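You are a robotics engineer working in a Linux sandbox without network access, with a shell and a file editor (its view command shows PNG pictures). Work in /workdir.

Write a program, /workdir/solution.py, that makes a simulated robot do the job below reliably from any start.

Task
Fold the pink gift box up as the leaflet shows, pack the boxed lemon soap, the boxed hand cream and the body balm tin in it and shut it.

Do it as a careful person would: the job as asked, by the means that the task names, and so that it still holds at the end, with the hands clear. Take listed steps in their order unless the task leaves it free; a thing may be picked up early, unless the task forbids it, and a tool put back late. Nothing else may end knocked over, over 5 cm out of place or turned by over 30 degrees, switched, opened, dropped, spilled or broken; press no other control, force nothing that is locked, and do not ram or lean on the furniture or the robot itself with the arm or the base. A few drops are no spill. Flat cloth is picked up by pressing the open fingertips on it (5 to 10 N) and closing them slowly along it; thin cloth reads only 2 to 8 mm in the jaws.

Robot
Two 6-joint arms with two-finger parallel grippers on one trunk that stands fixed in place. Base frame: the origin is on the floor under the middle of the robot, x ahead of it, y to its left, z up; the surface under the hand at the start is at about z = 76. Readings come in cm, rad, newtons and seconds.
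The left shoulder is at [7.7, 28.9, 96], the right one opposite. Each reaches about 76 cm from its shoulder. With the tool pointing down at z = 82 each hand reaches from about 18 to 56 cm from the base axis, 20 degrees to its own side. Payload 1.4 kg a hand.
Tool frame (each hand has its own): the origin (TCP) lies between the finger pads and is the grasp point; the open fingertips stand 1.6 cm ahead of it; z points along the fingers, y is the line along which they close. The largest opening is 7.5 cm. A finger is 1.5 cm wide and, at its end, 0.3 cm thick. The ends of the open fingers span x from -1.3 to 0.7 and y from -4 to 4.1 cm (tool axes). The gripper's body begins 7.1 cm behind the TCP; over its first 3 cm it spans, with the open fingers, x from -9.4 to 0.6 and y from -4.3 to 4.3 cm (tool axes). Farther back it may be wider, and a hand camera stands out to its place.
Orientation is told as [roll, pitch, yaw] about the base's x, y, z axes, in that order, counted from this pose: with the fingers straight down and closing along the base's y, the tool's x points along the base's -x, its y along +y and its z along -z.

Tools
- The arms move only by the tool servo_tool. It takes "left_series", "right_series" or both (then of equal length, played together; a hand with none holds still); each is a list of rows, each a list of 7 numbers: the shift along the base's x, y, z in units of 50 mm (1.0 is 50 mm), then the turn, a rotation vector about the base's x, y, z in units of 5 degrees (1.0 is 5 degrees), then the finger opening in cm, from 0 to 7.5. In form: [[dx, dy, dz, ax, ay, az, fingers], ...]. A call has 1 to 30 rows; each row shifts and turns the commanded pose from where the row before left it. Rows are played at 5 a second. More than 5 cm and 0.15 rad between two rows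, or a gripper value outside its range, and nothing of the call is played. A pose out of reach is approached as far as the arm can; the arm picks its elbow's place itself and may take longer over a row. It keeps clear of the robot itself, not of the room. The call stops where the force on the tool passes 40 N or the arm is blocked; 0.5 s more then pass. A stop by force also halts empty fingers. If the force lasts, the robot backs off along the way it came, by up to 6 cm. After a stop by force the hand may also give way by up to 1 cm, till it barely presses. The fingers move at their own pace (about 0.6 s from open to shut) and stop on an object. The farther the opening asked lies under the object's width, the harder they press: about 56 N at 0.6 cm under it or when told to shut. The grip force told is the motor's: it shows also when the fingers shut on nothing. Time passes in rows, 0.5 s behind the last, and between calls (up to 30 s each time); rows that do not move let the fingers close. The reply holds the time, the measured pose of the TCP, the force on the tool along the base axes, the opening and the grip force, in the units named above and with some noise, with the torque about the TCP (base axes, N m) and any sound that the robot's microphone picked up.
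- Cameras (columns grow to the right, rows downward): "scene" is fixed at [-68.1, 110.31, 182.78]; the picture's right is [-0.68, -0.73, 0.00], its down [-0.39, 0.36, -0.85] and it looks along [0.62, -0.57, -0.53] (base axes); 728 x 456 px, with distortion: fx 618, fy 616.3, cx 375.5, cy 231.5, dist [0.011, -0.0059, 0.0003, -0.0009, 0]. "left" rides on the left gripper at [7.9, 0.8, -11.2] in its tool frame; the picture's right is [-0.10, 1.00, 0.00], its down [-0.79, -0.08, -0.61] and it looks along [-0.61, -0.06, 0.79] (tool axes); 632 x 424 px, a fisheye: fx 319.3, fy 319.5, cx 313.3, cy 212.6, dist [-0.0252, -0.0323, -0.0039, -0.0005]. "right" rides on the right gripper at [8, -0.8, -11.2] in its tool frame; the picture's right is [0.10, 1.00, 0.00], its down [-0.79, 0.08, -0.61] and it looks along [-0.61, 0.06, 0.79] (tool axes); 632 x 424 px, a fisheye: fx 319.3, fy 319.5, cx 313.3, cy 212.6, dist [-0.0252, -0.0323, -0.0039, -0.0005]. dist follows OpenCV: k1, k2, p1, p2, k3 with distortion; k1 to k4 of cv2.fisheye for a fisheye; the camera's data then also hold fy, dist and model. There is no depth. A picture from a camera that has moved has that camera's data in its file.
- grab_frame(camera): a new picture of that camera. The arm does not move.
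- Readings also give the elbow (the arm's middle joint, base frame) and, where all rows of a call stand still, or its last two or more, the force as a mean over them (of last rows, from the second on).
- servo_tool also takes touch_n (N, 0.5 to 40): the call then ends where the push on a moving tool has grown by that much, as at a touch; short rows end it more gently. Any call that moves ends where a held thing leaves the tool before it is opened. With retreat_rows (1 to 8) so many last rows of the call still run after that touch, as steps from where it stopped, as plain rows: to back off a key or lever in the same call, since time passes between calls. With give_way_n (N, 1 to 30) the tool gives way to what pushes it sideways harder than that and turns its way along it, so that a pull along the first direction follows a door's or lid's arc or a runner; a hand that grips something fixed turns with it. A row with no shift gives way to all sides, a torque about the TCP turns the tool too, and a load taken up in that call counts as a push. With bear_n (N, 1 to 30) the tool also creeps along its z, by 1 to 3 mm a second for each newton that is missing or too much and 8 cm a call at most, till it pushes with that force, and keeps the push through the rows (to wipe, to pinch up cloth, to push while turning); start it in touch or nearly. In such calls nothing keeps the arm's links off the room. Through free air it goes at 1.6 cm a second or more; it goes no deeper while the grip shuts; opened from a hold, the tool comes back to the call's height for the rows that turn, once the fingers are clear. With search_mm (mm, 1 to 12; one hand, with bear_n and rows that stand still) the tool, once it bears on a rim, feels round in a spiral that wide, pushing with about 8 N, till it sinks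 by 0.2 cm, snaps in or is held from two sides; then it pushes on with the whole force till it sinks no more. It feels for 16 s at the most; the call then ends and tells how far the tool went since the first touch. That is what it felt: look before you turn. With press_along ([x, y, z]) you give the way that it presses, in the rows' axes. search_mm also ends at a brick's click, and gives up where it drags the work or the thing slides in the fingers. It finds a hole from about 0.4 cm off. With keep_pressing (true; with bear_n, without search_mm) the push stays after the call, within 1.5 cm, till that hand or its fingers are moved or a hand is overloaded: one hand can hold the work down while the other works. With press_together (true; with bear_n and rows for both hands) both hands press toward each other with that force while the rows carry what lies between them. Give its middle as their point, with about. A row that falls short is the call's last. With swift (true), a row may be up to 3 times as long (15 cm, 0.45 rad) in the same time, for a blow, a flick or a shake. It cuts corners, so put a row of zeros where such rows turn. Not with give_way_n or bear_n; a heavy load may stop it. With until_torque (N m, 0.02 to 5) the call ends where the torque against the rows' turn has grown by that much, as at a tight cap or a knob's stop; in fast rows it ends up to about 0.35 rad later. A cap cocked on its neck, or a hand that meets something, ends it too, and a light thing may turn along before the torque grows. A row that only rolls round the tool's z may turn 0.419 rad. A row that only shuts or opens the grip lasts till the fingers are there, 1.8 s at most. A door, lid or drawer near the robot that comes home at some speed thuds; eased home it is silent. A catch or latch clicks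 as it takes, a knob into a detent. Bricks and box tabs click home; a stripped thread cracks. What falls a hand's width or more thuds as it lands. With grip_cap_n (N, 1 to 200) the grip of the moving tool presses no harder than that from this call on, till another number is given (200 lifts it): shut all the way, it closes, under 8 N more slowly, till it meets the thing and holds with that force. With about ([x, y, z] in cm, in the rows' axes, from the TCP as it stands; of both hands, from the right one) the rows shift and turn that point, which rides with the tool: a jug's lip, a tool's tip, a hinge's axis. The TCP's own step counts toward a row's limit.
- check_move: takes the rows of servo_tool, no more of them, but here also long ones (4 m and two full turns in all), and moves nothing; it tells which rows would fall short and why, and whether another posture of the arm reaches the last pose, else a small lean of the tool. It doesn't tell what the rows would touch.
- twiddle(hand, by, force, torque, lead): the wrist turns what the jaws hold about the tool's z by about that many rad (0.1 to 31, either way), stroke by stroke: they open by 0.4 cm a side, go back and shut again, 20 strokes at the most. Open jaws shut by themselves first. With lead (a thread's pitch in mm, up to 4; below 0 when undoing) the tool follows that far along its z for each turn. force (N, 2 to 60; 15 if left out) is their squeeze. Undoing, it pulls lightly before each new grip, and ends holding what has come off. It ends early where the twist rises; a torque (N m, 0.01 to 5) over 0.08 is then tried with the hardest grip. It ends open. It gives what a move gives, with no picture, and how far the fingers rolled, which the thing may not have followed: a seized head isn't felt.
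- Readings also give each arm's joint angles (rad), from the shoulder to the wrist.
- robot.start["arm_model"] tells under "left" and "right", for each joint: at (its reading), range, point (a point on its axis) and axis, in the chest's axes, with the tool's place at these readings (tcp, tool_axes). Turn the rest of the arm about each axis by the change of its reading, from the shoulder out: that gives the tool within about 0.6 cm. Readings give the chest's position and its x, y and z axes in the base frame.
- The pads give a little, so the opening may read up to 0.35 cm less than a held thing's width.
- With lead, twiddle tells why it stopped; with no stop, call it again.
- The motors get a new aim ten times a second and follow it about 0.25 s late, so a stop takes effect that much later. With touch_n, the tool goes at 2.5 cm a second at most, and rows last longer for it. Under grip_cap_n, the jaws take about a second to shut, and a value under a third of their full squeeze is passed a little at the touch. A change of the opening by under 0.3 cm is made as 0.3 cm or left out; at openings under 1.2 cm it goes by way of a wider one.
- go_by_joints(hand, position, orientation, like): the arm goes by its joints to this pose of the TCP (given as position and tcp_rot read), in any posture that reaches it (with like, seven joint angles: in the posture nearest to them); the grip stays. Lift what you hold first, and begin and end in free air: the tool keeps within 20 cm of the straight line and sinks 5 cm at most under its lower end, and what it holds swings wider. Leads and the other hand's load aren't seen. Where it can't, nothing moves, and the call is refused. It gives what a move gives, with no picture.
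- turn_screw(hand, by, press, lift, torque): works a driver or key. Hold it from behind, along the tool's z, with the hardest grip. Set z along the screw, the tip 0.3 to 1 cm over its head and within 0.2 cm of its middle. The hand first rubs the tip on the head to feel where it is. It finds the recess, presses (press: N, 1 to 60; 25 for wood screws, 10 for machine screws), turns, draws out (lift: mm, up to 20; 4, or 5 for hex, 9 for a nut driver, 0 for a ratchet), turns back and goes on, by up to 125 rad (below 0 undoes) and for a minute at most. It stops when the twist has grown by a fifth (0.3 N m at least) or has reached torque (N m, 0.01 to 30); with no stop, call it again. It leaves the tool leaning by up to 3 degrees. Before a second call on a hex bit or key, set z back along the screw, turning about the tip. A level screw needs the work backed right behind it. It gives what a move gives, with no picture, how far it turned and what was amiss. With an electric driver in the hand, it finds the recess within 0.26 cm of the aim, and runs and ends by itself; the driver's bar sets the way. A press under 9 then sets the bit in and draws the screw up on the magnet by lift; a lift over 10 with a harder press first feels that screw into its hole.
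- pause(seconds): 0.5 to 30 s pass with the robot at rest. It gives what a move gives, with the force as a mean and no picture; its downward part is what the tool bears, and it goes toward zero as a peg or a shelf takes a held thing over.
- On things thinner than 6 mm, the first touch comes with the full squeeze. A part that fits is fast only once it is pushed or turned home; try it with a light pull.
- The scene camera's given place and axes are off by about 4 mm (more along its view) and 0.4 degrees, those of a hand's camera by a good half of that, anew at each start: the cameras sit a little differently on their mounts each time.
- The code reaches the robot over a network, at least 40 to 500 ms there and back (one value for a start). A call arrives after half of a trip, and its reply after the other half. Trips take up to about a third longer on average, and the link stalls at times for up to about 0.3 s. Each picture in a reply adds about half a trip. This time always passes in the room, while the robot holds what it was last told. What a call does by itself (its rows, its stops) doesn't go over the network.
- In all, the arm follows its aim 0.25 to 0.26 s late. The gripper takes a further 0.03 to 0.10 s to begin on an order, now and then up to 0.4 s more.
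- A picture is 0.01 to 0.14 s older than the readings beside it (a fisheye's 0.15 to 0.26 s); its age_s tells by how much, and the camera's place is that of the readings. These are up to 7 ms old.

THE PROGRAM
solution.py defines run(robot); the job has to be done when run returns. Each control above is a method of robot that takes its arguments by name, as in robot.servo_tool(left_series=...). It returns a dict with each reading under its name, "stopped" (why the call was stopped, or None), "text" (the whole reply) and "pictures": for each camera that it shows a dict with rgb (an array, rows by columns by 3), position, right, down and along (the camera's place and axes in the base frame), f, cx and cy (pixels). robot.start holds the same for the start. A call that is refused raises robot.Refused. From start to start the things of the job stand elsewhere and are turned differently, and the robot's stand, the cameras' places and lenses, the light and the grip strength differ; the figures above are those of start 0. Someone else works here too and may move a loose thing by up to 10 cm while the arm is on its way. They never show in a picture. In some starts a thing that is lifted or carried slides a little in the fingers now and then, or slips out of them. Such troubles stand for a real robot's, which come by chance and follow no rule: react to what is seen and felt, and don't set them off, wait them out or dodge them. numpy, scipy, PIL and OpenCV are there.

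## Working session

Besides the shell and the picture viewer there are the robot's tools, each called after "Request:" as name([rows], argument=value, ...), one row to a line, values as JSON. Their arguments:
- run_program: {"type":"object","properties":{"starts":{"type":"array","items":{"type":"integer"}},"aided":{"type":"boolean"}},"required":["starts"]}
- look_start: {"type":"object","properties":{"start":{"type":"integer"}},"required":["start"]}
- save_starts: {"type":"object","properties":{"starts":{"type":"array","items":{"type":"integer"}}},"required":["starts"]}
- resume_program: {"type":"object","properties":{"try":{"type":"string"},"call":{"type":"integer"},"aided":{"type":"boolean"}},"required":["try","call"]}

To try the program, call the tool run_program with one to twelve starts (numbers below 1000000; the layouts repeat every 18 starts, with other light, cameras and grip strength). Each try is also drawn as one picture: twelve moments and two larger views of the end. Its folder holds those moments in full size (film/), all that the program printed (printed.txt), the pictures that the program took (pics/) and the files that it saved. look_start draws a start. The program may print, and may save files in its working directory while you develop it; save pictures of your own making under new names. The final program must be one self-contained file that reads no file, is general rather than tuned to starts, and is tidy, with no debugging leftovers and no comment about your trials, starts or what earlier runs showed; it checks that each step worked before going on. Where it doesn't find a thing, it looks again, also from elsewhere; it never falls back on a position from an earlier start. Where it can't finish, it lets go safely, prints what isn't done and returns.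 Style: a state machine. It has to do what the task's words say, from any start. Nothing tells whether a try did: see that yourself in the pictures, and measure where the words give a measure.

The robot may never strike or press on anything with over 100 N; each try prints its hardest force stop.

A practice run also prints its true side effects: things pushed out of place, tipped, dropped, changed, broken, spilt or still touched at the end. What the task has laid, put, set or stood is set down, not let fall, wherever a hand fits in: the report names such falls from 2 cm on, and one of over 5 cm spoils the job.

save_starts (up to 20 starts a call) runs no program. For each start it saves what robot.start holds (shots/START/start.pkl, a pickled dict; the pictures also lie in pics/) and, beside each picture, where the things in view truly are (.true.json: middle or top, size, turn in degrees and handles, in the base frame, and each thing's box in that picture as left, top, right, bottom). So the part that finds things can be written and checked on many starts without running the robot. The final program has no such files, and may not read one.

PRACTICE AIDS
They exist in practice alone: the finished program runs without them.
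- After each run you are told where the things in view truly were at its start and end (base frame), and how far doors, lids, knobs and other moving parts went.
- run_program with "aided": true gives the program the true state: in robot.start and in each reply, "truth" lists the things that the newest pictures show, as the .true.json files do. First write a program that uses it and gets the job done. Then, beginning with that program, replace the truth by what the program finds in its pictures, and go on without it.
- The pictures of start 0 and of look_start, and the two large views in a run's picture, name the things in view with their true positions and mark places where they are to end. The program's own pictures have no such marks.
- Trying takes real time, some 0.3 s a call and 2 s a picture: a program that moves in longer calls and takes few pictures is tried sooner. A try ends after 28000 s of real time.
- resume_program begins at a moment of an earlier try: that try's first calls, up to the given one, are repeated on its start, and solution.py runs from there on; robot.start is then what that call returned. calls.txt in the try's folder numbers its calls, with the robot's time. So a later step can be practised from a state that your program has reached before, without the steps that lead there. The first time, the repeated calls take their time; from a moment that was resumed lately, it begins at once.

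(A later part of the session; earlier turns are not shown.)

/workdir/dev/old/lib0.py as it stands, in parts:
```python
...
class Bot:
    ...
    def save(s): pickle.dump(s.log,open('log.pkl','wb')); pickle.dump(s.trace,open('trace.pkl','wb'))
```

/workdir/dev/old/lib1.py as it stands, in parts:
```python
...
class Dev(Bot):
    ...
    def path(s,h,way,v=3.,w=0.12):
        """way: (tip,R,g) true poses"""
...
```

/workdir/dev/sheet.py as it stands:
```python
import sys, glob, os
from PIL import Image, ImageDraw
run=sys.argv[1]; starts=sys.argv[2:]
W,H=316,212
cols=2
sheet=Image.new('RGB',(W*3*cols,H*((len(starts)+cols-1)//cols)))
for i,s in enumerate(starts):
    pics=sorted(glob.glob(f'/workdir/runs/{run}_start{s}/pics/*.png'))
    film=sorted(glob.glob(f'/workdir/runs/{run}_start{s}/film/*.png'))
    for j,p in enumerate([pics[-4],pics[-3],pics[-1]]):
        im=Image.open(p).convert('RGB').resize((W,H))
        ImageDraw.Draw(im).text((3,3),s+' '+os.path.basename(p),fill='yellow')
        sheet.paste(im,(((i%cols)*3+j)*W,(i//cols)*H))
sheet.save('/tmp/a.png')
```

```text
truly, parts that move: pink gift box front wall turns from 90 (shut) to 0 (open) degrees: -0 at the start, -0.1 to 91.4 on the way, 89.4 at the end; pink gift box wall top turns from 90 (shut) to 0 (open) degrees: -0 at the start, -0.1 to 88.9 on the way, 85.7 at the end; pink gift box inner wall turns from 90 (shut) to 0 (open) degrees: -0 at the start, -0 to 125.1 on the way, 93.4 at the end; pink gift box right front ear turns from 90 (shut) to 0 (open) degrees: -0 at the start, -16.8 to 151.4 on the way, 89.6 at the end; pink gift box left front ear turns from 90 (shut) to 0 (open) degrees: -0 at the start, -30.7 to 145.9 on the way, 89.6 at the end; pink gift box right side turns from 90 (shut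) to 0 (open) degrees: 0 at the start, 0 to 142.3 on the way, 89.3 at the end; pink gift box left side turns from 90 (shut) to 0 (open) degrees: 0 at the start, 0 to 147.5 on the way, 89.3 at the end; pink gift box right lid wing turns from 90 (shut) to 0 (open) degrees: 0 at the start, 0 to 154.3 on the way, 89.3 at the end
Setback: stopped in row 4 (right hand): the force on the tool passed its limit at 40 N (the readings are from after the stop); the commanded pose is now the measured one.

start 1119: the program ran to its end; ended at 1137 s after 571 calls; force stops 0; side effects: none; picture: runs/123_start1119/film.png
truly, at the start (base frame, cm): pink gift box middle [26.9, 4.2, 76.1], turned -155.0 degrees; boxed lemon soap middle [50.9, 14.9, 78.3], turned -80.0 degrees; pink gift box inside top [27.0, 4.0, 76.3], turned -155.0 degrees; boxed hand cream middle [52.8, 1.1, 78.3], turned -80.0 degrees; body balm tin middle [54.4, -11.3, 78.2], turned -82.0 degrees; pink gift box back wall middle [31.6, -6.0, 76.1], turned to -0.0 degrees (shut 90.0, open 0.0); pink gift box right back ear middle [21.0, -10.9, 76.1], turned to 0.0 degrees (shut 90.0, open 0.0); pink gift box left front ear middle [32.9, 19.3, 76.1], turned to -0.0 degrees (shut 90.0, open 0.0); pink gift box left side middle [37.6, 9.1, 76.1], turned to 0.0 degrees (shut 90.0, open 0.0); pink gift box front wall middle [22.2, 14.4, 76.1], turned to -0.0 degrees (shut 90.0, open 0.0); pink gift box wall top middle [21.0, 17.0, 76.1], turned to -0.0 degrees (shut 90.0, open 0.0); pink gift box right side middle [16.3, -0.7, 76.1], turned to 0.0 degrees (shut 90.0, open 0.0); pink gift box lid middle [36.1, -15.7, 76.1], turned to 0.0 degrees (shut 90.0, open 0.0); pink gift box right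 lid wing middle [26.6, -20.5, 76.1], turned to 0.0 degrees (shut 90.0, open 0.0); pink gift box inner wall middle [19.8, 19.6, 76.1], turned to -0.0 degrees (shut 90.0, open 0.0); pink gift box left back ear middle [42.2, -1.1, 76.1], turned to 0.0 degrees (shut 90.0, open 0.0)
truly, at the end (base frame, cm): pink gift box middle [32.0, -2.1, 76.1], turned 179.0 degrees; pink gift box wall top middle [32.1, 6.2, 81.3], turned to 78.0 degrees (shut 90.0, open 0.0); pink gift box right front ear middle [25.8, 6.3, 78.7], turned to 89.6 degrees (shut 90.0, open 0.0); pink gift box front wall middle [32.1, 6.5, 78.7], turned to 89.6 degrees (shut 90.0, open 0.0); pink gift box inner wall middle [32.1, 5.8, 78.9], turned to 101.0 degrees (shut 90.0, open 0.0); pink gift box lid flap middle [32.1, 5.5, 78.9], turned to 89.3 degrees (shut 90.0, open 0.0); pink gift box right lid wing middle [23.2, -2.2, 79.2], turned to 89.3 degrees (shut 90.0, open 0.0); pink gift box right side middle [22.8, -2.0, 78.7], turned to 89.3 degrees (shut 90.0, open 0.0); pink gift box lid middle [32.0, -2.6, 81.2], turned to 90.9 degrees (shut 90.0, open 0.0); pink gift box back wall middle [31.8, -10.8, 78.7], turned to 89.8 degrees (shut 90.0, open 0.0); pink gift box right back ear middle [25.5, -10.4, 78.7], turned to 89.6 degrees (shut 90.0, open 0.0); pink gift box left side middle [41.1, -2.3, 78.7], turned to 89.3 degrees (shut 90.0, open 0.0); gift box leaflet middle [36.4, 51.2, 89.3], turned -83.0 degrees; gift board middle [52.6, 2.5, 76.5], turned -82.0 degrees; rubber mallet middle [61.7, -43.9, 78.9], turned 4.0 degrees; lipstick cap middle [63.8, 10.6, 80.6], turned 174.0 degrees
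truly, parts that move: pink gift box back wall turns from 90 (shut) to 0 (open) degrees: -0 at the start, -2.1 to 90.5 on the way, 89.8 at the end; pink gift box right back ear turns from 90 (shut) to 0 (open) degrees: 0 at the start, -16.9 to 149.5 on the way, 89.6 at the end; pink gift box left front ear turns from 90 (shut) to 0 (open) degrees: -0 at the start, -27.4 to 149.2 on the way, 89.6 at the end; pink gift box left side turns from 90 (shut) to 0 (open) degrees: 0 at the start, 0 to 146.1 on the way, 89.3 at the end; pink gift box front wall turns from 90 (shut) to 0 (open) degrees: -0 at the start, -0.1 to 90.6 on the way, 89.6 at the end; pink gift box wall top turns from 90 (shut) to 0 (open) degrees: -0 at the start, -0.3 to 81.3 on the way, 78 at the end; pink gift box right side turns from 90 (shut) to 0 (open) degrees: 0 at the start, 0 to 142.3 on the way, 89.3 at the end; pink gift box lid turns from 90 (shut) to 0 (open) degrees: 0 at the start, -1.7 to 90.9 on the way, 90.9 at the end

start 1120: the program ran to its end; ended at 1122 s after 520 calls; force stops 0; side effects: none; picture: runs/123_start1120/film.png
truly, at the start (base frame, cm): pink gift box middle [29.9, -6.0, 76.1], turned -161.0 degrees; boxed lemon soap middle [55.3, -19.2, 78.3], turned 87.0 degrees; pink gift box inside top [30.0, -6.2, 76.3], turned -161.0 degrees; boxed hand cream middle [56.5, -5.3, 78.3], turned 87.0 degrees; body balm tin middle [57.6, 7.2, 78.2], turned 85.0 degrees; pink gift box back wall middle [33.6, -16.6, 76.1], turned to -0.0 degrees (shut 90.0, open 0.0); pink gift box left front ear middle [37.4, 8.4, 76.1], turned to -0.0 degrees (shut 90.0, open 0.0); pink gift box wall top middle [25.4, 7.4, 76.1], turned to -0.0 degrees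 (shut 90.0, open 0.0); pink gift box inner wall middle [24.5, 10.1, 76.1], turned to -0.0 degrees (shut 90.0, open 0.0); pink gift box lid middle [37.0, -26.8, 76.1], turned to 0.0 degrees (shut 90.0, open 0.0); pink gift box front wall middle [26.3, 4.6, 76.1], turned to -0.0 degrees (shut 90.0, open 0.0); pink gift box right back ear middle [22.5, -20.3, 76.1], turned to 0.0 degrees (shut 90.0, open 0.0); pink gift box left back ear middle [44.6, -12.8, 76.1], turned to 0.0 degrees (shut 90.0, open 0.0); pink gift box right lid wing middle [27.0, -30.5, 76.1], turned to 0.0 degrees (shut 90.0, open 0.0); pink gift box left lid wing middle [47.2, -23.6, 76.1], turned to 0.0 degrees (shut 90.0, open 0.0); pink gift box left side middle [41.0, -2.2, 76.1], turned to 0.0 degrees (shut 90.0, open 0.0)
truly, at the end (base frame, cm): pink gift box middle [32.9, -2.8, 76.1], turned 180.0 degrees; pink gift box wall top middle [32.9, 5.6, 81.3], turned to 82.2 degrees (shut 90.0, open 0.0); pink gift box right front ear middle [26.7, 5.6, 78.7], turned to 89.6 degrees (shut 90.0, open 0.0); pink gift box front wall middle [32.9, 5.9, 78.7], turned to 89.5 degrees (shut 90.0, open 0.0); pink gift box inner wall middle [32.9, 5.2, 78.8], turned to 96.9 degrees (shut 90.0, open 0.0); pink gift box lid flap middle [32.9, 4.8, 78.9], turned to 89.3 degrees (shut 90.0, open 0.0); pink gift box right lid wing middle [24.2, -2.9, 79.2], turned to 89.8 degrees (shut 90.0, open 0.0); pink gift box right side middle [23.7, -2.7, 78.7], turned to 89.3 degrees (shut 90.0, open 0.0); pink gift box lid middle [32.9, -3.3, 81.1], turned to 90.9 degrees (shut 90.0, open 0.0); pink gift box back wall middle [32.8, -11.5, 78.7], turned to 89.8 degrees (shut 90.0, open 0.0); pink gift box right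 back ear middle [26.5, -11.1, 78.7], turned to 89.6 degrees (shut 90.0, open 0.0); pink gift box left lid wing middle [41.6, -3.0, 79.2], turned to 90.2 degrees (shut 90.0, open 0.0); pink gift box left side middle [42.1, -2.8, 78.7], turned to 89.3 degrees (shut 90.0, open 0.0); gift box leaflet middle [44.2, 50.7, 89.3], turned -104.0 degrees; gift board middle [56.4, -6.8, 76.5], turned 85.0 degrees
truly, parts that move: pink gift box back wall turns from 90 (shut) to 0 (open) degrees: -0 at the start, -2 to 90.5 on the way, 89.8 at the end; pink gift box left front ear turns from 90 (shut) to 0 (open) degrees: -0 at the start, -28.3 to 145 on the way, 89.6 at the end; pink gift box wall top turns from 90 (shut) to 0 (open) degrees: -0 at the start, -0.1 to 84.4 on the way, 82.2 at the end; pink gift box inner wall turns from 90 (shut) to 0 (open) degrees: -0 at the start, -0 to 128.1 on the way, 96.9 at the end; pink gift box lid turns from 90 (shut) to 0 (open) degrees: 0 at the start, -1.4 to 90.9 on the way, 90.9 at the end; pink gift box front wall turns from 90 (shut) to 0 (open) degrees: -0 at the start, -0.1 to 90.5 on the way, 89.5 at the end; pink gift box right back ear turns from 90 (shut) to 0 (open) degrees: 0 at the start, -27.9 to 149.9 on the way, 89.6 at the end; pink gift box left back ear turns from 90 (shut) to 0 (open) degrees: 0 at the start, -28.2 to 149.6 on the way, 89.6 at the end

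start 1121: the program ran to its end; ended at 1194 s after 602 calls; force stops 1, the hardest at 40 N; side effects: none; picture: runs/123_start1121/film.png
truly, at the start (base frame, cm): pink gift box middle [35.7, -5.3, 76.1], turned -178.0 degrees; boxed lemon soap middle [58.9, 0.0, 78.3], turned -98.0 degrees; pink gift box inside top [35.7, -5.4, 76.3], turned -178.0 degrees; boxed hand cream middle [56.5, -13.8, 78.3], turned -98.0 degrees; body balm tin middle [54.4, -26.2, 78.2], turned -100.0 degrees; pink gift box right front ear middle [23.5, 5.5, 76.1], turned to -0.0 degrees (shut 90.0, open 0.0); pink gift box back wall middle [36.2, -16.5, 76.1], turned to -0.0 degrees (shut 90.0, open 0.0); pink gift box lid middle [36.6, -27.2, 76.1], turned to 0.0 degrees (shut 90.0, open 0.0); pink gift box front wall middle [35.2, 6.0, 76.1], turned to -0.0 degrees (shut 90.0, open 0.0); pink gift box wall top middle [35.1, 8.8, 76.1], turned to -0.0 degrees (shut 90.0, open 0.0); pink gift box right lid wing middle [26.0, -28.0, 76.1], turned to 0.0 degrees (shut 90.0, open 0.0); pink gift box right back ear middle [24.5, -16.9, 76.1], turned to 0.0 degrees (shut 90.0, open 0.0); pink gift box inner wall middle [35.0, 11.7, 76.1], turned to -0.0 degrees (shut 90.0, open 0.0); pink gift box right side middle [24.0, -5.8, 76.1], turned to 0.0 degrees (shut 90.0, open 0.0); pink gift box left lid wing middle [47.3, -27.0, 76.1], turned to 0.0 degrees (shut 90.0, open 0.0); pink gift box left back ear middle [47.9, -15.9, 76.1], turned to 0.0 degrees (shut 90.0, open 0.0)
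truly, at the end (base frame, cm): pink gift box middle [32.8, -5.5, 76.1], turned -179.0 degrees; pink gift box wall top middle [32.7, 2.8, 81.3], turned to 83.3 degrees (shut 90.0, open 0.0); pink gift box right front ear middle [26.4, 2.7, 78.7], turned to 89.6 degrees (shut 90.0, open 0.0); pink gift box front wall middle [32.7, 3.1, 78.7], turned to 89.5 degrees (shut 90.0, open 0.0); pink gift box inner wall middle [32.7, 2.4, 78.8], turned to 95.8 degrees (shut 90.0, open 0.0); pink gift box back wall middle [32.9, -14.2, 78.7], turned to 89.9 degrees (shut 90.0, open 0.0); pink gift box right back ear middle [26.5, -14.0, 78.7], turned to 89.6 degrees (shut 90.0, open 0.0); pink gift box right lid wing middle [24.0, -5.9, 79.0], turned to 89.2 degrees (shut 90.0, open 0.0); pink gift box right side middle [23.6, -5.7, 78.7], turned to 89.4 degrees (shut 90.0, open 0.0); gift box leaflet middle [45.7, 42.0, 89.3], turned -96.0 degrees; pink gift box lid middle [32.8, -6.1, 81.0], turned to 91.6 degrees (shut 90.0, open 0.0); pink gift box left lid wing middle [41.5, -5.7, 79.0], turned to 90.6 degrees (shut 90.0, open 0.0); pink gift box left side middle [41.9, -5.4, 78.7], turned to 89.4 degrees (shut 90.0, open 0.0); gift board middle [56.8, -12.4, 76.5], turned -100.0 degrees; eye pencil middle [66.9, -16.8, 83.5], turned -89.0 degrees
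truly, parts that move: pink gift box right front ear turns from 90 (shut) to 0 (open) degrees: -0 at the start, -24.6 to 150.2 on the way, 89.6 at the end; pink gift box back wall turns from 90 (shut) to 0 (open) degrees: -0 at the start, -1.9 to 90.5 on the way, 89.9 at the end; pink gift box lid turns from 90 (shut) to 0 (open) degrees: 0 at the start, -1.4 to 91.6 on the way, 91.6 at the end; pink gift box front wall turns from 90 (shut) to 0 (open) degrees: -0 at the start, -0.1 to 90.6 on the way, 89.5 at the end; pink gift box wall top turns from 90 (shut) to 0 (open) degrees: -0 at the start, -0 to 86 on the way, 83.3 at the end; pink gift box right lid wing turns from 90 (shut) to 0 (open) degrees: 0 at the start, 0 to 153.6 on the way, 89.2 at the end; pink gift box right back ear turns from 90 (shut) to 0 (open) degrees: 0 at the start, -24.5 to 149.8 on the way, 89.6 at the end; pink gift box inner wall turns from 90 (shut) to 0 (open) degrees: -0 at the start, -0 to 126.8 on the way, 95.8 at the end
Setback: stopped in row 4 (right hand): the force on the tool passed its limit at 40 N (the readings are from after the stop); the commanded pose is now the measured one.
Setback: an arm fell short of its place.

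start 1122: the program ran to its end; ended at 1090 s after 543 calls; force stops 0; side effects: none; picture: runs/123_start1122/film.png
truly, at the start (base frame, cm): pink gift box middle [37.3, -0.8, 76.1], turned 165.0 degrees; boxed lemon soap middle [60.7, 3.9, 78.3], turned -92.0 degrees; pink gift box inside top [37.3, -1.0, 76.3], turned 165.0 degrees; boxed hand cream middle [59.8, -10.1, 78.3], turned -92.0 degrees; body balm tin middle [59.0, -22.6, 78.2], turned -94.0 degrees; pink gift box right front ear middle [28.9, 13.0, 76.1], turned to -0.0 degrees (shut 90.0, open 0.0); pink gift box lid middle [31.8, -22.0, 76.1], turned to -0.0 degrees (shut 90.0, open 0.0); pink gift box left lid wing middle [42.0, -25.1, 76.1], turned to 0.0 degrees (shut 90.0, open 0.0); pink gift box front wall middle [40.2, 10.0, 76.1], turned to -0.0 degrees (shut 90.0, open 0.0); pink gift box wall top middle [40.9, 12.8, 76.1], turned to -0.0 degrees (shut 90.0, open 0.0); pink gift box back wall middle [34.5, -11.7, 76.1], turned to -0.0 degrees (shut 90.0, open 0.0); pink gift box right side middle [26.0, 2.1, 76.1], turned to 0.0 degrees (shut 90.0, open 0.0); pink gift box inner wall middle [41.6, 15.6, 76.1], turned to -0.0 degrees (shut 90.0, open 0.0); pink gift box left back ear middle [45.8, -14.6, 76.1], turned to 0.0 degrees (shut 90.0, open 0.0); pink gift box lid flap middle [29.2, -32.0, 76.1], turned to 0.0 degrees (shut 90.0, open 0.0); pink gift box right lid wing middle [21.4, -19.7, 76.1], turned to 0.0 degrees (shut 90.0, open 0.0)
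truly, at the end (base frame, cm): pink gift box middle [32.3, -2.3, 76.1], turned -180.0 degrees; pink gift box wall top middle [32.3, 6.1, 81.3], turned to 84.7 degrees (shut 90.0, open 0.0); pink gift box right front ear middle [26.0, 6.0, 78.7], turned to 89.6 degrees (shut 90.0, open 0.0); pink gift box front wall middle [32.3, 6.4, 78.7], turned to 89.5 degrees (shut 90.0, open 0.0); pink gift box inner wall middle [32.3, 5.7, 78.8], turned to 94.4 degrees (shut 90.0, open 0.0); pink gift box lid flap middle [32.3, 5.3, 78.8], turned to 87.6 degrees (shut 90.0, open 0.0); pink gift box right side middle [23.1, -2.3, 78.7], turned to 89.4 degrees (shut 90.0, open 0.0); pink gift box right lid wing middle [23.7, -2.6, 79.1], turned to 92.7 degrees (shut 90.0, open 0.0); pink gift box lid middle [32.3, -2.9, 81.1], turned to 92.4 degrees (shut 90.0, open 0.0); gift box leaflet middle [44.9, 43.5, 89.3], turned -72.0 degrees; pink gift box back wall middle [32.4, -11.0, 78.7], turned to 88.8 degrees (shut 90.0, open 0.0); pink gift box right back ear middle [26.0, -10.7, 78.7], turned to 89.5 degrees (shut 90.0, open 0.0); pink gift box left side middle [41.5, -2.2, 78.7], turned to 89.4 degrees (shut 90.0, open 0.0)
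truly, parts that move: pink gift box right front ear turns from 90 (shut) to 0 (open) degrees: -0 at the start, -11.1 to 150.7 on the way, 89.6 at the end; pink gift box lid turns from 90 (shut) to 0 (open) degrees: -0 at the start, -1.6 to 92.4 on the way, 92.4 at the end; pink gift box left lid wing turns from 90 (shut) to 0 (open) degrees: 0 at the start, -1 to 155.3 on the way, 90.2 at the end; pink gift box front wall turns from 90 (shut) to 0 (open) degrees: -0 at the start, -0.1 to 90.8 on the way, 89.5 at the end; pink gift box wall top turns from 90 (shut) to 0 (open) degrees: -0 at the start, -0.2 to 87.5 on the way, 84.7 at the end; pink gift box back wall turns from 90 (shut) to 0 (open) degrees: -0 at the start, -1.9 to 90.5 on the way, 88.8 at the end; pink gift box right side turns from 90 (shut) to 0 (open) degrees: 0 at the start, 0 to 140 on the way, 89.4 at the end; pink gift box inner wall turns from 90 (shut) to 0 (open) degrees: -0 at the start, -0 to 126.2 on the way, 94.4 at the end

start 1123: the program ran to its end; ended at 1054 s after 582 calls; force stops 0; side effects: none; picture: runs/123_start1123/film.png
truly, at the start (base frame, cm): pink gift box middle [31.6, 9.5, 76.1], turned -171.0 degrees; boxed lemon soap middle [56.9, 21.0, 78.3], turned -89.0 degrees; pink gift box inside top [31.7, 9.3, 76.3], turned -171.0 degrees; boxed hand cream middle [56.7, 7.0, 78.3], turned -89.0 degrees; body balm tin middle [56.5, -5.5, 78.2], turned -91.0 degrees; pink gift box front wall middle [29.8, 20.6, 76.1], turned to -0.0 degrees (shut 90.0, open 0.0); pink gift box wall top middle [29.3, 23.4, 76.1], turned to -0.0 degrees (shut 90.0, open 0.0); pink gift box inner wall middle [28.9, 26.2, 76.1], turned to -0.0 degrees (shut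 90.0, open 0.0); pink gift box left front ear middle [41.3, 22.5, 76.1], turned to -0.0 degrees (shut 90.0, open 0.0); pink gift box right back ear middle [21.9, -3.4, 76.1], turned to 0.0 degrees (shut 90.0, open 0.0); pink gift box back wall middle [33.5, -1.6, 76.1], turned to -0.0 degrees (shut 90.0, open 0.0); pink gift box right lid wing middle [24.8, -14.2, 76.1], turned to 0.0 degrees (shut 90.0, open 0.0); pink gift box left side middle [43.2, 11.4, 76.1], turned to 0.0 degrees (shut 90.0, open 0.0); pink gift box lid middle [35.2, -12.1, 76.1], turned to 0.0 degrees (shut 90.0, open 0.0); pink gift box right front ear middle [18.3, 18.7, 76.1], turned to -0.0 degrees (shut 90.0, open 0.0); pink gift box right side middle [20.1, 7.6, 76.1], turned to 0.0 degrees (shut 90.0, open 0.0)
truly, at the end (base frame, cm): pink gift box middle [32.9, -0.5, 76.1], turned -179.0 degrees; pink gift box wall top middle [32.8, 7.9, 81.3], turned to 81.0 degrees (shut 90.0, open 0.0); pink gift box right front ear middle [26.6, 7.8, 78.7], turned to 89.6 degrees (shut 90.0, open 0.0); pink gift box front wall middle [32.8, 8.2, 78.7], turned to 89.5 degrees (shut 90.0, open 0.0); pink gift box inner wall middle [32.8, 7.5, 78.8], turned to 98.1 degrees (shut 90.0, open 0.0); pink gift box lid flap middle [32.8, 7.1, 78.5], turned to 87.7 degrees (shut 90.0, open 0.0); pink gift box right side middle [23.7, -0.6, 78.7], turned to 89.5 degrees (shut 90.0, open 0.0); pink gift box right lid wing middle [24.3, -0.9, 78.9], turned to 92.2 degrees (shut 90.0, open 0.0); pink gift box lid middle [32.9, -1.0, 80.9], turned to 92.4 degrees (shut 90.0, open 0.0); pink gift box left side middle [42.1, -0.4, 78.7], turned to 89.5 degrees (shut 90.0, open 0.0); pink gift box back wall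 middle [33.0, -9.2, 78.7], turned to 89.8 degrees (shut 90.0, open 0.0); pink gift box right back ear middle [26.7, -8.9, 78.7], turned to 89.6 degrees (shut 90.0, open 0.0); gift board middle [56.7, 8.5, 76.5], turned -91.0 degrees; rubber mallet middle [63.0, -38.5, 78.9], turned 2.0 degrees
truly, parts that move: pink gift box front wall turns from 90 (shut) to 0 (open) degrees: -0 at the start, -0.1 to 90.6 on the way, 89.5 at the end; pink gift box wall top turns from 90 (shut) to 0 (open) degrees: -0 at the start, -0 to 83.8 on the way, 81 at the end; pink gift box inner wall turns from 90 (shut) to 0 (open) degrees: -0 at the start, -0 to 133.9 on the way, 98.1 at the end; pink gift box left front ear turns from 90 (shut) to 0 (open) degrees: -0 at the start, -29 to 150.4 on the way, 89.6 at the end; pink gift box right back ear turns from 90 (shut) to 0 (open) degrees: 0 at the start, -28.1 to 149.7 on the way, 89.6 at the end; pink gift box back wall turns from 90 (shut) to 0 (open) degrees: -0 at the start, -2 to 90.5 on the way, 89.8 at the end; pink gift box right lid wing turns from 90 (shut) to 0 (open) degrees: 0 at the start, 0 to 155.1 on the way, 92.2 at the end; pink gift box left side turns from 90 (shut) to 0 (open) degrees: 0 at the start, 0 to 147.1 on the way, 89.5 at the end

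start 1124: the program ran to its end; ended at 1067 s after 593 calls; force stops 0; side effects: none; picture: runs/123_start1124/film.png
truly, at the start (base frame, cm): pink gift box middle [38.9, 0.4, 76.1], turned 162.0 degrees; boxed lemon soap middle [63.6, 15.7, 78.3], turned -98.0 degrees; pink gift box inside top [38.8, 0.2, 76.3], turned 162.0 degrees; boxed hand cream middle [61.3, 1.9, 78.3], turned -98.0 degrees; body balm tin middle [59.1, -10.4, 78.2], turned -100.0 degrees; pink gift box right front ear middle [31.2, 14.7, 76.1], turned to -0.0 degrees (shut 90.0, open 0.0); pink gift box right side middle [27.7, 4.0, 76.1], turned to 0.0 degrees (shut 90.0, open 0.0); pink gift box back wall middle [35.4, -10.3, 76.1], turned to -0.0 degrees (shut 90.0, open 0.0); pink gift box front wall middle [42.3, 11.1, 76.1], turned to -0.0 degrees (shut 90.0, open 0.0); pink gift box lid middle [32.1, -20.5, 76.1], turned to -0.0 degrees (shut 90.0, open 0.0); pink gift box wall top middle [43.2, 13.8, 76.1], turned to -0.0 degrees (shut 90.0, open 0.0); pink gift box right lid wing middle [21.8, -17.5, 76.1], turned to 0.0 degrees (shut 90.0, open 0.0); pink gift box right back ear middle [24.3, -6.6, 76.1], turned to 0.0 degrees (shut 90.0, open 0.0); pink gift box inner wall middle [44.1, 16.5, 76.1], turned to -0.0 degrees (shut 90.0, open 0.0); pink gift box left lid wing middle [42.2, -24.1, 76.1], turned to 0.0 degrees (shut 90.0, open 0.0); pink gift box left back ear middle [46.6, -13.8, 76.1], turned to 0.0 degrees (shut 90.0, open 0.0)
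truly, at the end (base frame, cm): pink gift box middle [33.0, -2.6, 76.1], turned 179.0 degrees; pink gift box wall top middle [33.0, 5.8, 81.3], turned to 84.1 degrees (shut 90.0, open 0.0); pink gift box right front ear middle [26.8, 5.8, 78.7], turned to 89.6 degrees (shut 90.0, open 0.0); pink gift box front wall middle [33.1, 6.1, 78.7], turned to 89.5 degrees (shut 90.0, open 0.0); pink gift box inner wall middle [33.0, 5.4, 78.8], turned to 95.1 degrees (shut 90.0, open 0.0); pink gift box lid flap middle [33.0, 5.0, 78.9], turned to 88.8 degrees (shut 90.0, open 0.0); pink gift box right lid wing middle [24.2, -2.7, 79.1], turned to 88.6 degrees (shut 90.0, open 0.0); pink gift box right side middle [23.8, -2.5, 78.7], turned to 89.3 degrees (shut 90.0, open 0.0); pink gift box lid middle [33.0, -3.1, 81.1], turned to 91.3 degrees (shut 90.0, open 0.0); pink gift box back wall middle [32.9, -11.3, 78.7], turned to 89.6 degrees (shut 90.0, open 0.0); pink gift box right back ear middle [26.5, -10.9, 78.7], turned to 89.6 degrees (shut 90.0, open 0.0); pink gift box left side middle [42.1, -2.7, 78.7], turned to 89.3 degrees (shut 90.0, open 0.0); gift box leaflet middle [50.2, 52.0, 89.3], turned -92.0 degrees
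truly, parts that move: pink gift box right front ear turns from 90 (shut) to 0 (open) degrees: -0 at the start, -29.8 to 151.5 on the way, 89.6 at the end; pink gift box right side turns from 90 (shut) to 0 (open) degrees: 0 at the start, 0 to 147.3 on the way, 89.3 at the end; pink gift box back wall turns from 90 (shut) to 0 (open) degrees: -0 at the start, -2.1 to 90.5 on the way, 89.6 at the end; pink gift box front wall turns from 90 (shut) to 0 (open) degrees: -0 at the start, -0.1 to 90.5 on the way, 89.5 at the end; pink gift box lid turns from 90 (shut) to 0 (open) degrees: -0 at the start, -1.1 to 91.3 on the way, 91.3 at the end; pink gift box wall top turns from 90 (shut) to 0 (open) degrees: -0 at the start, -0 to 87.3 on the way, 84.1 at the end; pink gift box right lid wing turns from 90 (shut) to 0 (open) degrees: 0 at the start, -0.3 to 153.3 on the way, 88.6 at the end; pink gift box right back ear turns from 90 (shut) to 0 (open) degrees: 0 at the start, -29.8 to 149.7 on the way, 89.6 at the end

start 1125: the program ran to its end; ended at 1086 s after 577 calls; force stops 0; side effects: none; picture: runs/123_start1125/film.png
truly, at the start (base frame, cm): pink gift box middle [26.3, 5.5, 76.1], turned -175.0 degrees; boxed lemon soap middle [49.7, -7.5, 78.3], turned 83.0 degrees; pink gift box inside top [26.3, 5.3, 76.3], turned -175.0 degrees; boxed hand cream middle [52.0, 6.3, 78.3], turned 83.0 degrees; body balm tin middle [54.0, 18.7, 78.2], turned 81.0 degrees; pink gift box back wall middle [27.2, -5.7, 76.1], turned to -0.0 degrees (shut 90.0, open 0.0); pink gift box left front ear middle [37.0, 17.7, 76.1], turned to -0.0 degrees (shut 90.0, open 0.0); pink gift box inner wall middle [24.9, 22.4, 76.1], turned to -0.0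 degrees (shut 90.0, open 0.0); pink gift box wall top middle [25.1, 19.5, 76.1], turned to -0.0 degrees (shut 90.0, open 0.0); pink gift box lid middle [28.1, -16.4, 76.1], turned to 0.0 degrees (shut 90.0, open 0.0); pink gift box front wall middle [25.3, 16.7, 76.1], turned to -0.0 degrees (shut 90.0, open 0.0); pink gift box left back ear middle [38.9, -4.7, 76.1], turned to 0.0 degrees (shut 90.0, open 0.0); pink gift box right back ear middle [15.6, -6.6, 76.1], turned to 0.0 degrees (shut 90.0, open 0.0); pink gift box left lid wing middle [38.8, -15.8, 76.1], turned to 0.0 degrees (shut 90.0, open 0.0); pink gift box right lid wing middle [17.5, -17.6, 76.1], turned to 0.0 degrees (shut 90.0, open 0.0); pink gift box left side middle [38.0, 6.5, 76.1], turned to 0.0 degrees (shut 90.0, open 0.0)
truly, at the end (base frame, cm): pink gift box middle [33.0, -1.6, 76.1], turned -179.0 degrees; pink gift box wall top middle [32.8, 6.8, 81.3], turned to 84.1 degrees (shut 90.0, open 0.0); pink gift box right front ear middle [26.6, 6.6, 78.7], turned to 89.6 degrees (shut 90.0, open 0.0); pink gift box front wall middle [32.8, 7.1, 78.7], turned to 89.5 degrees (shut 90.0, open 0.0); pink gift box inner wall middle [32.8, 6.4, 78.8], turned to 95.0 degrees (shut 90.0, open 0.0); pink gift box right lid wing middle [24.4, -2.0, 79.1], turned to 91.3 degrees (shut 90.0, open 0.0); pink gift box right side middle [23.8, -1.8, 78.7], turned to 89.3 degrees (shut 90.0, open 0.0); pink gift box lid middle [33.0, -2.1, 81.1], turned to 91.4 degrees (shut 90.0, open 0.0); gift box leaflet middle [38.8, 48.6, 89.3], turned -81.0 degrees; pink gift box back wall middle [33.2, -10.2, 78.7], turned to 89.8 degrees (shut 90.0, open 0.0); pink gift box right back ear middle [26.9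, -10.0, 78.7], turned to 89.6 degrees (shut 90.0, open 0.0); pink gift box left side middle [42.2, -1.4, 78.7], turned to 89.3 degrees (shut 90.0, open 0.0); gift board middle [51.7, 4.9, 76.5], turned 81.0 degrees; rubber mallet middle [58.0, -48.5, 78.9], turned 2.0 degrees
truly, parts that move: pink gift box back wall turns from 90 (shut) to 0 (open) degrees: -0 at the start, -2 to 90.5 on the way, 89.8 at the end; pink gift box left front ear turns from 90 (shut) to 0 (open) degrees: -0 at the start, -26.4 to 147.6 on the way, 89.6 at the end; pink gift box inner wall turns from 90 (shut) to 0 (open) degrees: -0 at the start, -0 to 128.7 on the way, 95 at the end; pink gift box wall top turns from 90 (shut) to 0 (open) degrees: -0 at the start, -0 to 86.7 on the way, 84.1 at the end; pink gift box lid turns from 90 (shut) to 0 (open) degrees: 0 at the start, -1.7 to 91.4 on the way, 91.4 at the end; pink gift box front wall turns from 90 (shut) to 0 (open) degrees: -0 at the start, -0.1 to 90.6 on the way, 89.5 at the end; pink gift box left back ear turns from 90 (shut) to 0 (open) degrees: 0 at the start, -26.4 to 150.6 on the way, 89.6 at the end; pink gift box right back ear turns from 90 (shut) to 0 (open) degrees: 0 at the start, -27.9 to 149.5 on the way, 89.6 at the end

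start 1126: the program ran to its end; ended at 1156 s after 588 calls; force stops 0; side effects: none; picture: runs/123_start1126/film.png
truly, at the start (base frame, cm): pink gift box middle [37.6, 6.0, 76.1], turned 151.0 degrees; boxed lemon soap middle [62.5, 15.8, 78.3], turned -86.0 degrees; pink gift box inside top [37.5, 5.9, 76.3], turned 151.0 degrees; boxed hand cream middle [62.9, 1.8, 78.3], turned -86.0 degrees; body balm tin middle [63.2, -10.7, 78.2], turned -88.0 degrees; pink gift box right side middle [27.3, 11.7, 76.1], turned to 0.0 degrees (shut 90.0, open 0.0); pink gift box lid middle [26.9, -13.1, 76.1], turned to -0.0 degrees (shut 90.0, open 0.0); pink gift box back wall middle [32.1, -3.8, 76.1], turned to -0.0 degrees (shut 90.0, open 0.0); pink gift box right front ear middle [32.8, 21.5, 76.1], turned to -0.0 degrees (shut 90.0, open 0.0); pink gift box right lid wing middle [17.4, -8.2, 76.1], turned to 0.0 degrees (shut 90.0, open 0.0); pink gift box right back ear middle [21.9, 2.0, 76.1], turned to 0.0 degrees (shut 90.0, open 0.0); pink gift box front wall middle [43.0, 15.8, 76.1], turned to -0.0 degrees (shut 90.0, open 0.0); pink gift box left lid wing middle [36.0, -18.6, 76.1], turned to 0.0 degrees (shut 90.0, open 0.0); pink gift box wall top middle [44.4, 18.3, 76.1], turned to -0.0 degrees (shut 90.0, open 0.0); pink gift box lid flap middle [21.9, -22.1, 76.1], turned to 0.0 degrees (shut 90.0, open 0.0); pink gift box left back ear middle [42.3, -9.5, 76.1], turned to 0.0 degrees (shut 90.0, open 0.0)
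truly, at the end (base frame, cm): pink gift box wall top middle [32.8, 6.1, 81.3], turned to 83.8 degrees (shut 90.0, open 0.0); pink gift box right front ear middle [26.5, 6.2, 78.7], turned to 89.6 degrees (shut 90.0, open 0.0); pink gift box front wall middle [32.8, 6.4, 78.7], turned to 89.5 degrees (shut 90.0, open 0.0); pink gift box inner wall middle [32.7, 5.7, 78.8], turned to 95.3 degrees (shut 90.0, open 0.0); pink gift box right side middle [23.4, -2.1, 78.7], turned to 89.4 degrees (shut 90.0, open 0.0); pink gift box right lid wing middle [23.8, -2.4, 79.1], turned to 89.5 degrees (shut 90.0, open 0.0); pink gift box lid middle [32.5, -2.8, 81.1], turned to 92.2 degrees (shut 90.0, open 0.0); pink gift box back wall middle [32.3, -11.0, 78.7], turned to 89.2 degrees (shut 90.0, open 0.0); pink gift box right back ear middle [26.0, -10.5, 78.7], turned to 89.5 degrees (shut 90.0, open 0.0); pink gift box left side middle [41.7, -2.5, 78.7], turned to 89.4 degrees (shut 90.0, open 0.0); gift box leaflet middle [43.0, 52.0, 89.3], turned -83.0 degrees
truly, parts that move: pink gift box right side turns from 90 (shut) to 0 (open) degrees: 0 at the start, 0 to 139.8 on the way, 89.4 at the end; pink gift box lid turns from 90 (shut) to 0 (open) degrees: -0 at the start, -0.9 to 92.2 on the way, 92.2 at the end; pink gift box back wall turns from 90 (shut) to 0 (open) degrees: -0 at the start, -2.1 to 90.5 on the way, 89.2 at the end; pink gift box right front ear turns from 90 (shut) to 0 (open) degrees: -0 at the start, -10.8 to 150.7 on the way, 89.6 at the end; pink gift box right lid wing turns from 90 (shut) to 0 (open) degrees: 0 at the start, -0.2 to 154.2 on the way, 89.5 at the end; pink gift box right back ear turns from 90 (shut) to 0 (open) degrees: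 0 at the start, -10.8 to 149.5 on the way, 89.5 at the end; pink gift box front wall turns from 90 (shut) to 0 (open) degrees: -0 at the start, -0.2 to 91.1 on the way, 89.5 at the end; pink gift box left lid wing turns from 90 (shut) to 0 (open) degrees: 0 at the start, -0.7 to 154.8 on the way, 89.7 at the end

start 1127: the program ran to its end; ended at 970 s after 547 calls; force stops 0; side effects: none; picture: runs/123_start1127/film.png
truly, at the start (base frame, cm): pink gift box middle [30.2, -13.5, 76.1], turned -169.0 degrees; boxed lemon soap middle [53.9, 2.3, 78.3], turned -89.0 degrees; pink gift box inside top [30.2, -13.7, 76.3], turned -169.0 degrees; boxed hand cream middle [53.7, -11.7, 78.3], turned -89.0 degrees; body balm tin middle [53.5, -24.2, 78.2], turned -91.0 degrees; pink gift box inner wall middle [27.0, 3.1, 76.1], turned to -0.0 degrees (shut 90.0, open 0.0); pink gift box wall top middle [27.6, 0.3, 76.1], turned to -0.0 degrees (shut 90.0, open 0.0); pink gift box back wall middle [32.3, -24.6, 76.1], turned to -0.0 degrees (shut 90.0, open 0.0); pink gift box lid middle [34.3, -35.1, 76.1], turned to 0.0 degrees (shut 90.0, open 0.0); pink gift box front wall middle [28.1, -2.5, 76.1], turned to -0.0 degrees (shut 90.0, open 0.0); pink gift box right back ear middle [20.8, -26.7, 76.1], turned to 0.0 degrees (shut 90.0, open 0.0); pink gift box right lid wing middle [23.9, -37.4, 76.1], turned to 0.0 degrees (shut 90.0, open 0.0); pink gift box left lid wing middle [44.9, -33.4, 76.1], turned to 0.0 degrees (shut 90.0, open 0.0); pink gift box left front ear middle [39.6, -0.3, 76.1], turned to -0.0 degrees (shut 90.0, open 0.0); pink gift box left back ear middle [43.8, -22.3, 76.1], turned to 0.0 degrees (shut 90.0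, open 0.0); pink gift box right front ear middle [16.6, -4.7, 76.1], turned to -0.0 degrees (shut 90.0, open 0.0)
truly, at the end (base frame, cm): pink gift box middle [32.9, -5.7, 76.1], turned -177.0 degrees; pink gift box wall top middle [32.5, 2.7, 81.3], turned to 83.3 degrees (shut 90.0, open 0.0); pink gift box right front ear middle [26.2, 2.3, 78.7], turned to 89.6 degrees (shut 90.0, open 0.0); pink gift box front wall middle [32.4, 3.0, 78.7], turned to 89.5 degrees (shut 90.0, open 0.0); pink gift box inner wall middle [32.5, 2.3, 78.8], turned to 95.8 degrees (shut 90.0, open 0.0); pink gift box lid flap middle [32.5, 2.0, 78.9], turned to 89.4 degrees (shut 90.0, open 0.0); gift box leaflet middle [37.8, 42.2, 89.3], turned -75.0 degrees; pink gift box back wall middle [33.4, -14.3, 78.7], turned to 90.0 degrees (shut 90.0, open 0.0); pink gift box right back ear middle [27.1, -14.4, 78.7], turned to 89.6 degrees (shut 90.0, open 0.0); pink gift box right lid wing middle [24.2, -6.4, 79.2], turned to 88.8 degrees (shut 90.0, open 0.0); pink gift box lid middle [33.0, -6.2, 81.1], turned to 90.8 degrees (shut 90.0, open 0.0); pink gift box right side middle [23.8, -6.2, 78.7], turned to 89.3 degrees (shut 90.0, open 0.0); pink gift box left side middle [42.1, -5.1, 78.7], turned to 89.3 degrees (shut 90.0, open 0.0); eye pencil middle [61.9, -16.8, 83.5], turned -89.0 degrees; gift board middle [53.7, -10.3, 76.5], turned -91.0 degrees; lip crayon middle [64.4, -16.7, 82.7], turned -91.0 degrees
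truly, parts that move: pink gift box inner wall turns from 90 (shut) to 0 (open) degrees: -0 at the start, -0 to 129.5 on the way, 95.8 at the end; pink gift box wall top turns from 90 (shut) to 0 (open) degrees: -0 at the start, -0.1 to 85.7 on the way, 83.3 at the end; pink gift box back wall turns from 90 (shut) to 0 (open) degrees: -0 at the start, -2 to 90.5 on the way, 90 at the end; pink gift box lid turns from 90 (shut) to 0 (open) degrees: 0 at the start, -0.8 to 90.8 on the way, 90.8 at the end; pink gift box front wall turns from 90 (shut) to 0 (open) degrees: -0 at the start, -0.1 to 90.6 on the way, 89.5 at the end; pink gift box right back ear turns from 90 (shut) to 0 (open) degrees: 0 at the start, -27.9 to 149.7 on the way, 89.6 at the end; pink gift box right lid wing turns from 90 (shut) to 0 (open) degrees: 0 at the start, 0 to 153.5 on the way, 88.8 at the end; pink gift box left lid wing turns from 90 (shut) to 0 (open) degrees: 0 at the start, -0.5 to 155.3 on the way, 89.9 at the end
```

```bash
cd /workdir; cmp solution.py dev/final_v8.py && echo same; python3 dev/sheet.py 123 1116 1117 1118 1119 1120 1121 1122 1123 1124 1125 1126 1127; for s in 1116 1118 1121; do echo == $s; cat runs/123_start$s/printed.txt; grep -n -i -E "stopped|left the tool|thud" runs/123_start$s/calls.txt | head; done; head -5 runs/123_start1118/calls.txt; grep -l -i thud runs/123_start*/calls.txt
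```

```text
same
== 1116
Setback: stopped in row 2 (left hand): the held thing left the tool; the commanded pose is now the measured one.
== 1118
Setback: stopped in row 4 (right hand): the force on the tool passed its limit at 40 N (the readings are from after the stop); the commanded pose is now the measured one.
== 1121
Setback: stopped in row 4 (right hand): the force on the tool passed its limit at 40 N (the readings are from after the stop); the commanded pose is now the measured one.
Setback: an arm fell short of its place.
1 3.9 s servo_tool
2 4.0 s grab_frame
3 10.5 s servo_tool
4 11.5 s go_by_joints
5 14.7 s servo_tool
```

View /tmp/a.png

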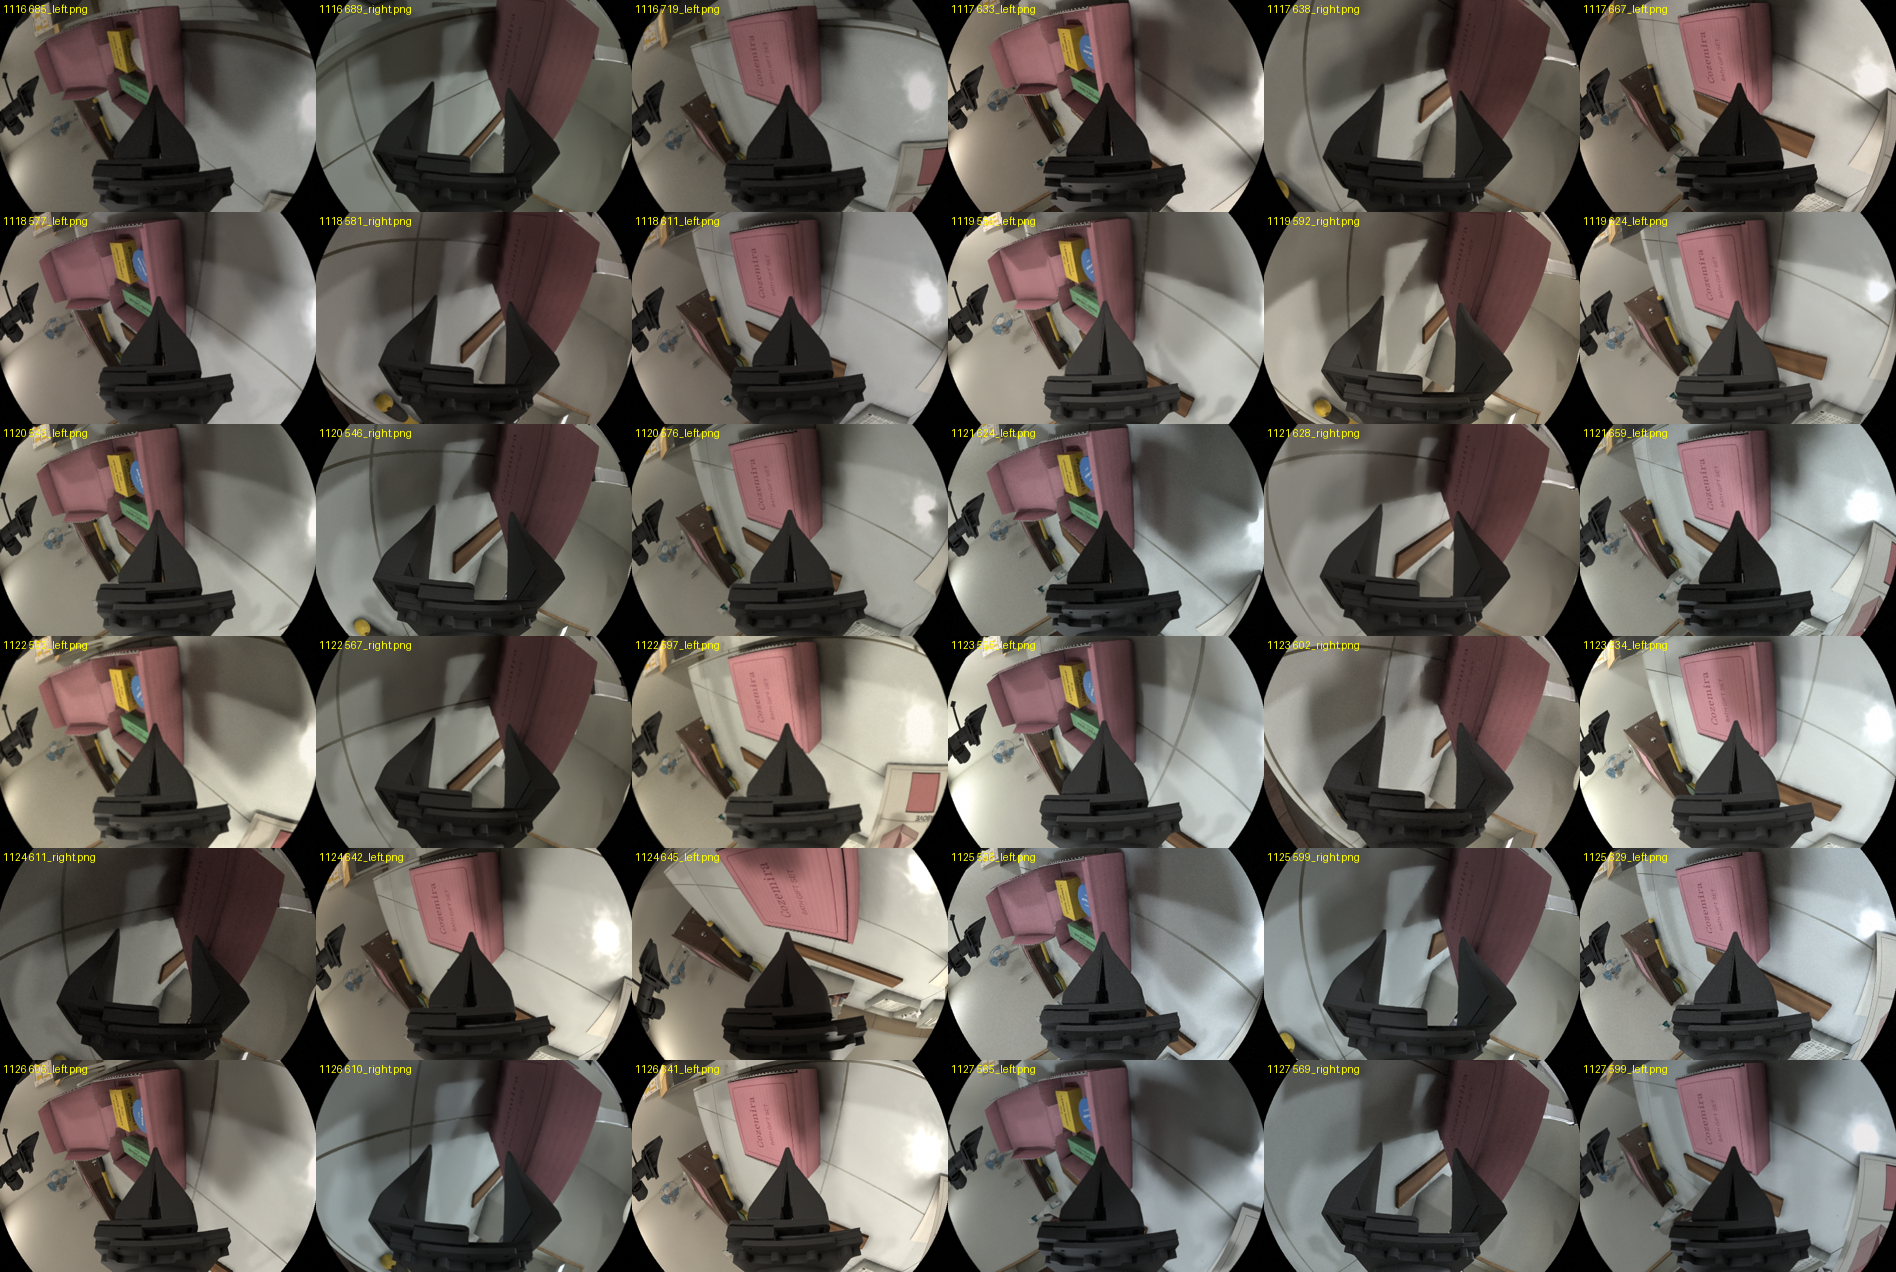

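```bash
cd /workdir; python3 - <<'EOF'
import glob,os
from PIL import Image, ImageDraw
p=sorted(glob.glob('runs/123_start1116/pics/*.png'))[-31:-3]+sorted(glob.glob('runs/123_start1124/pics/*.png'))[-6:-4]
W,H=316,212
s=Image.new('RGB',(W*6,H*5))
for i,f in enumerate(p):
    im=Image.open(f).convert('RGB').resize((W,H)); ImageDraw.Draw(im).text((3,3),f[14:18]+' '+os.path.basename(f),fill='yellow'); s.paste(im,(i%6*W,i//6*H))
s.save('/tmp/a.png')
EOF
```

```text
(no output)
```

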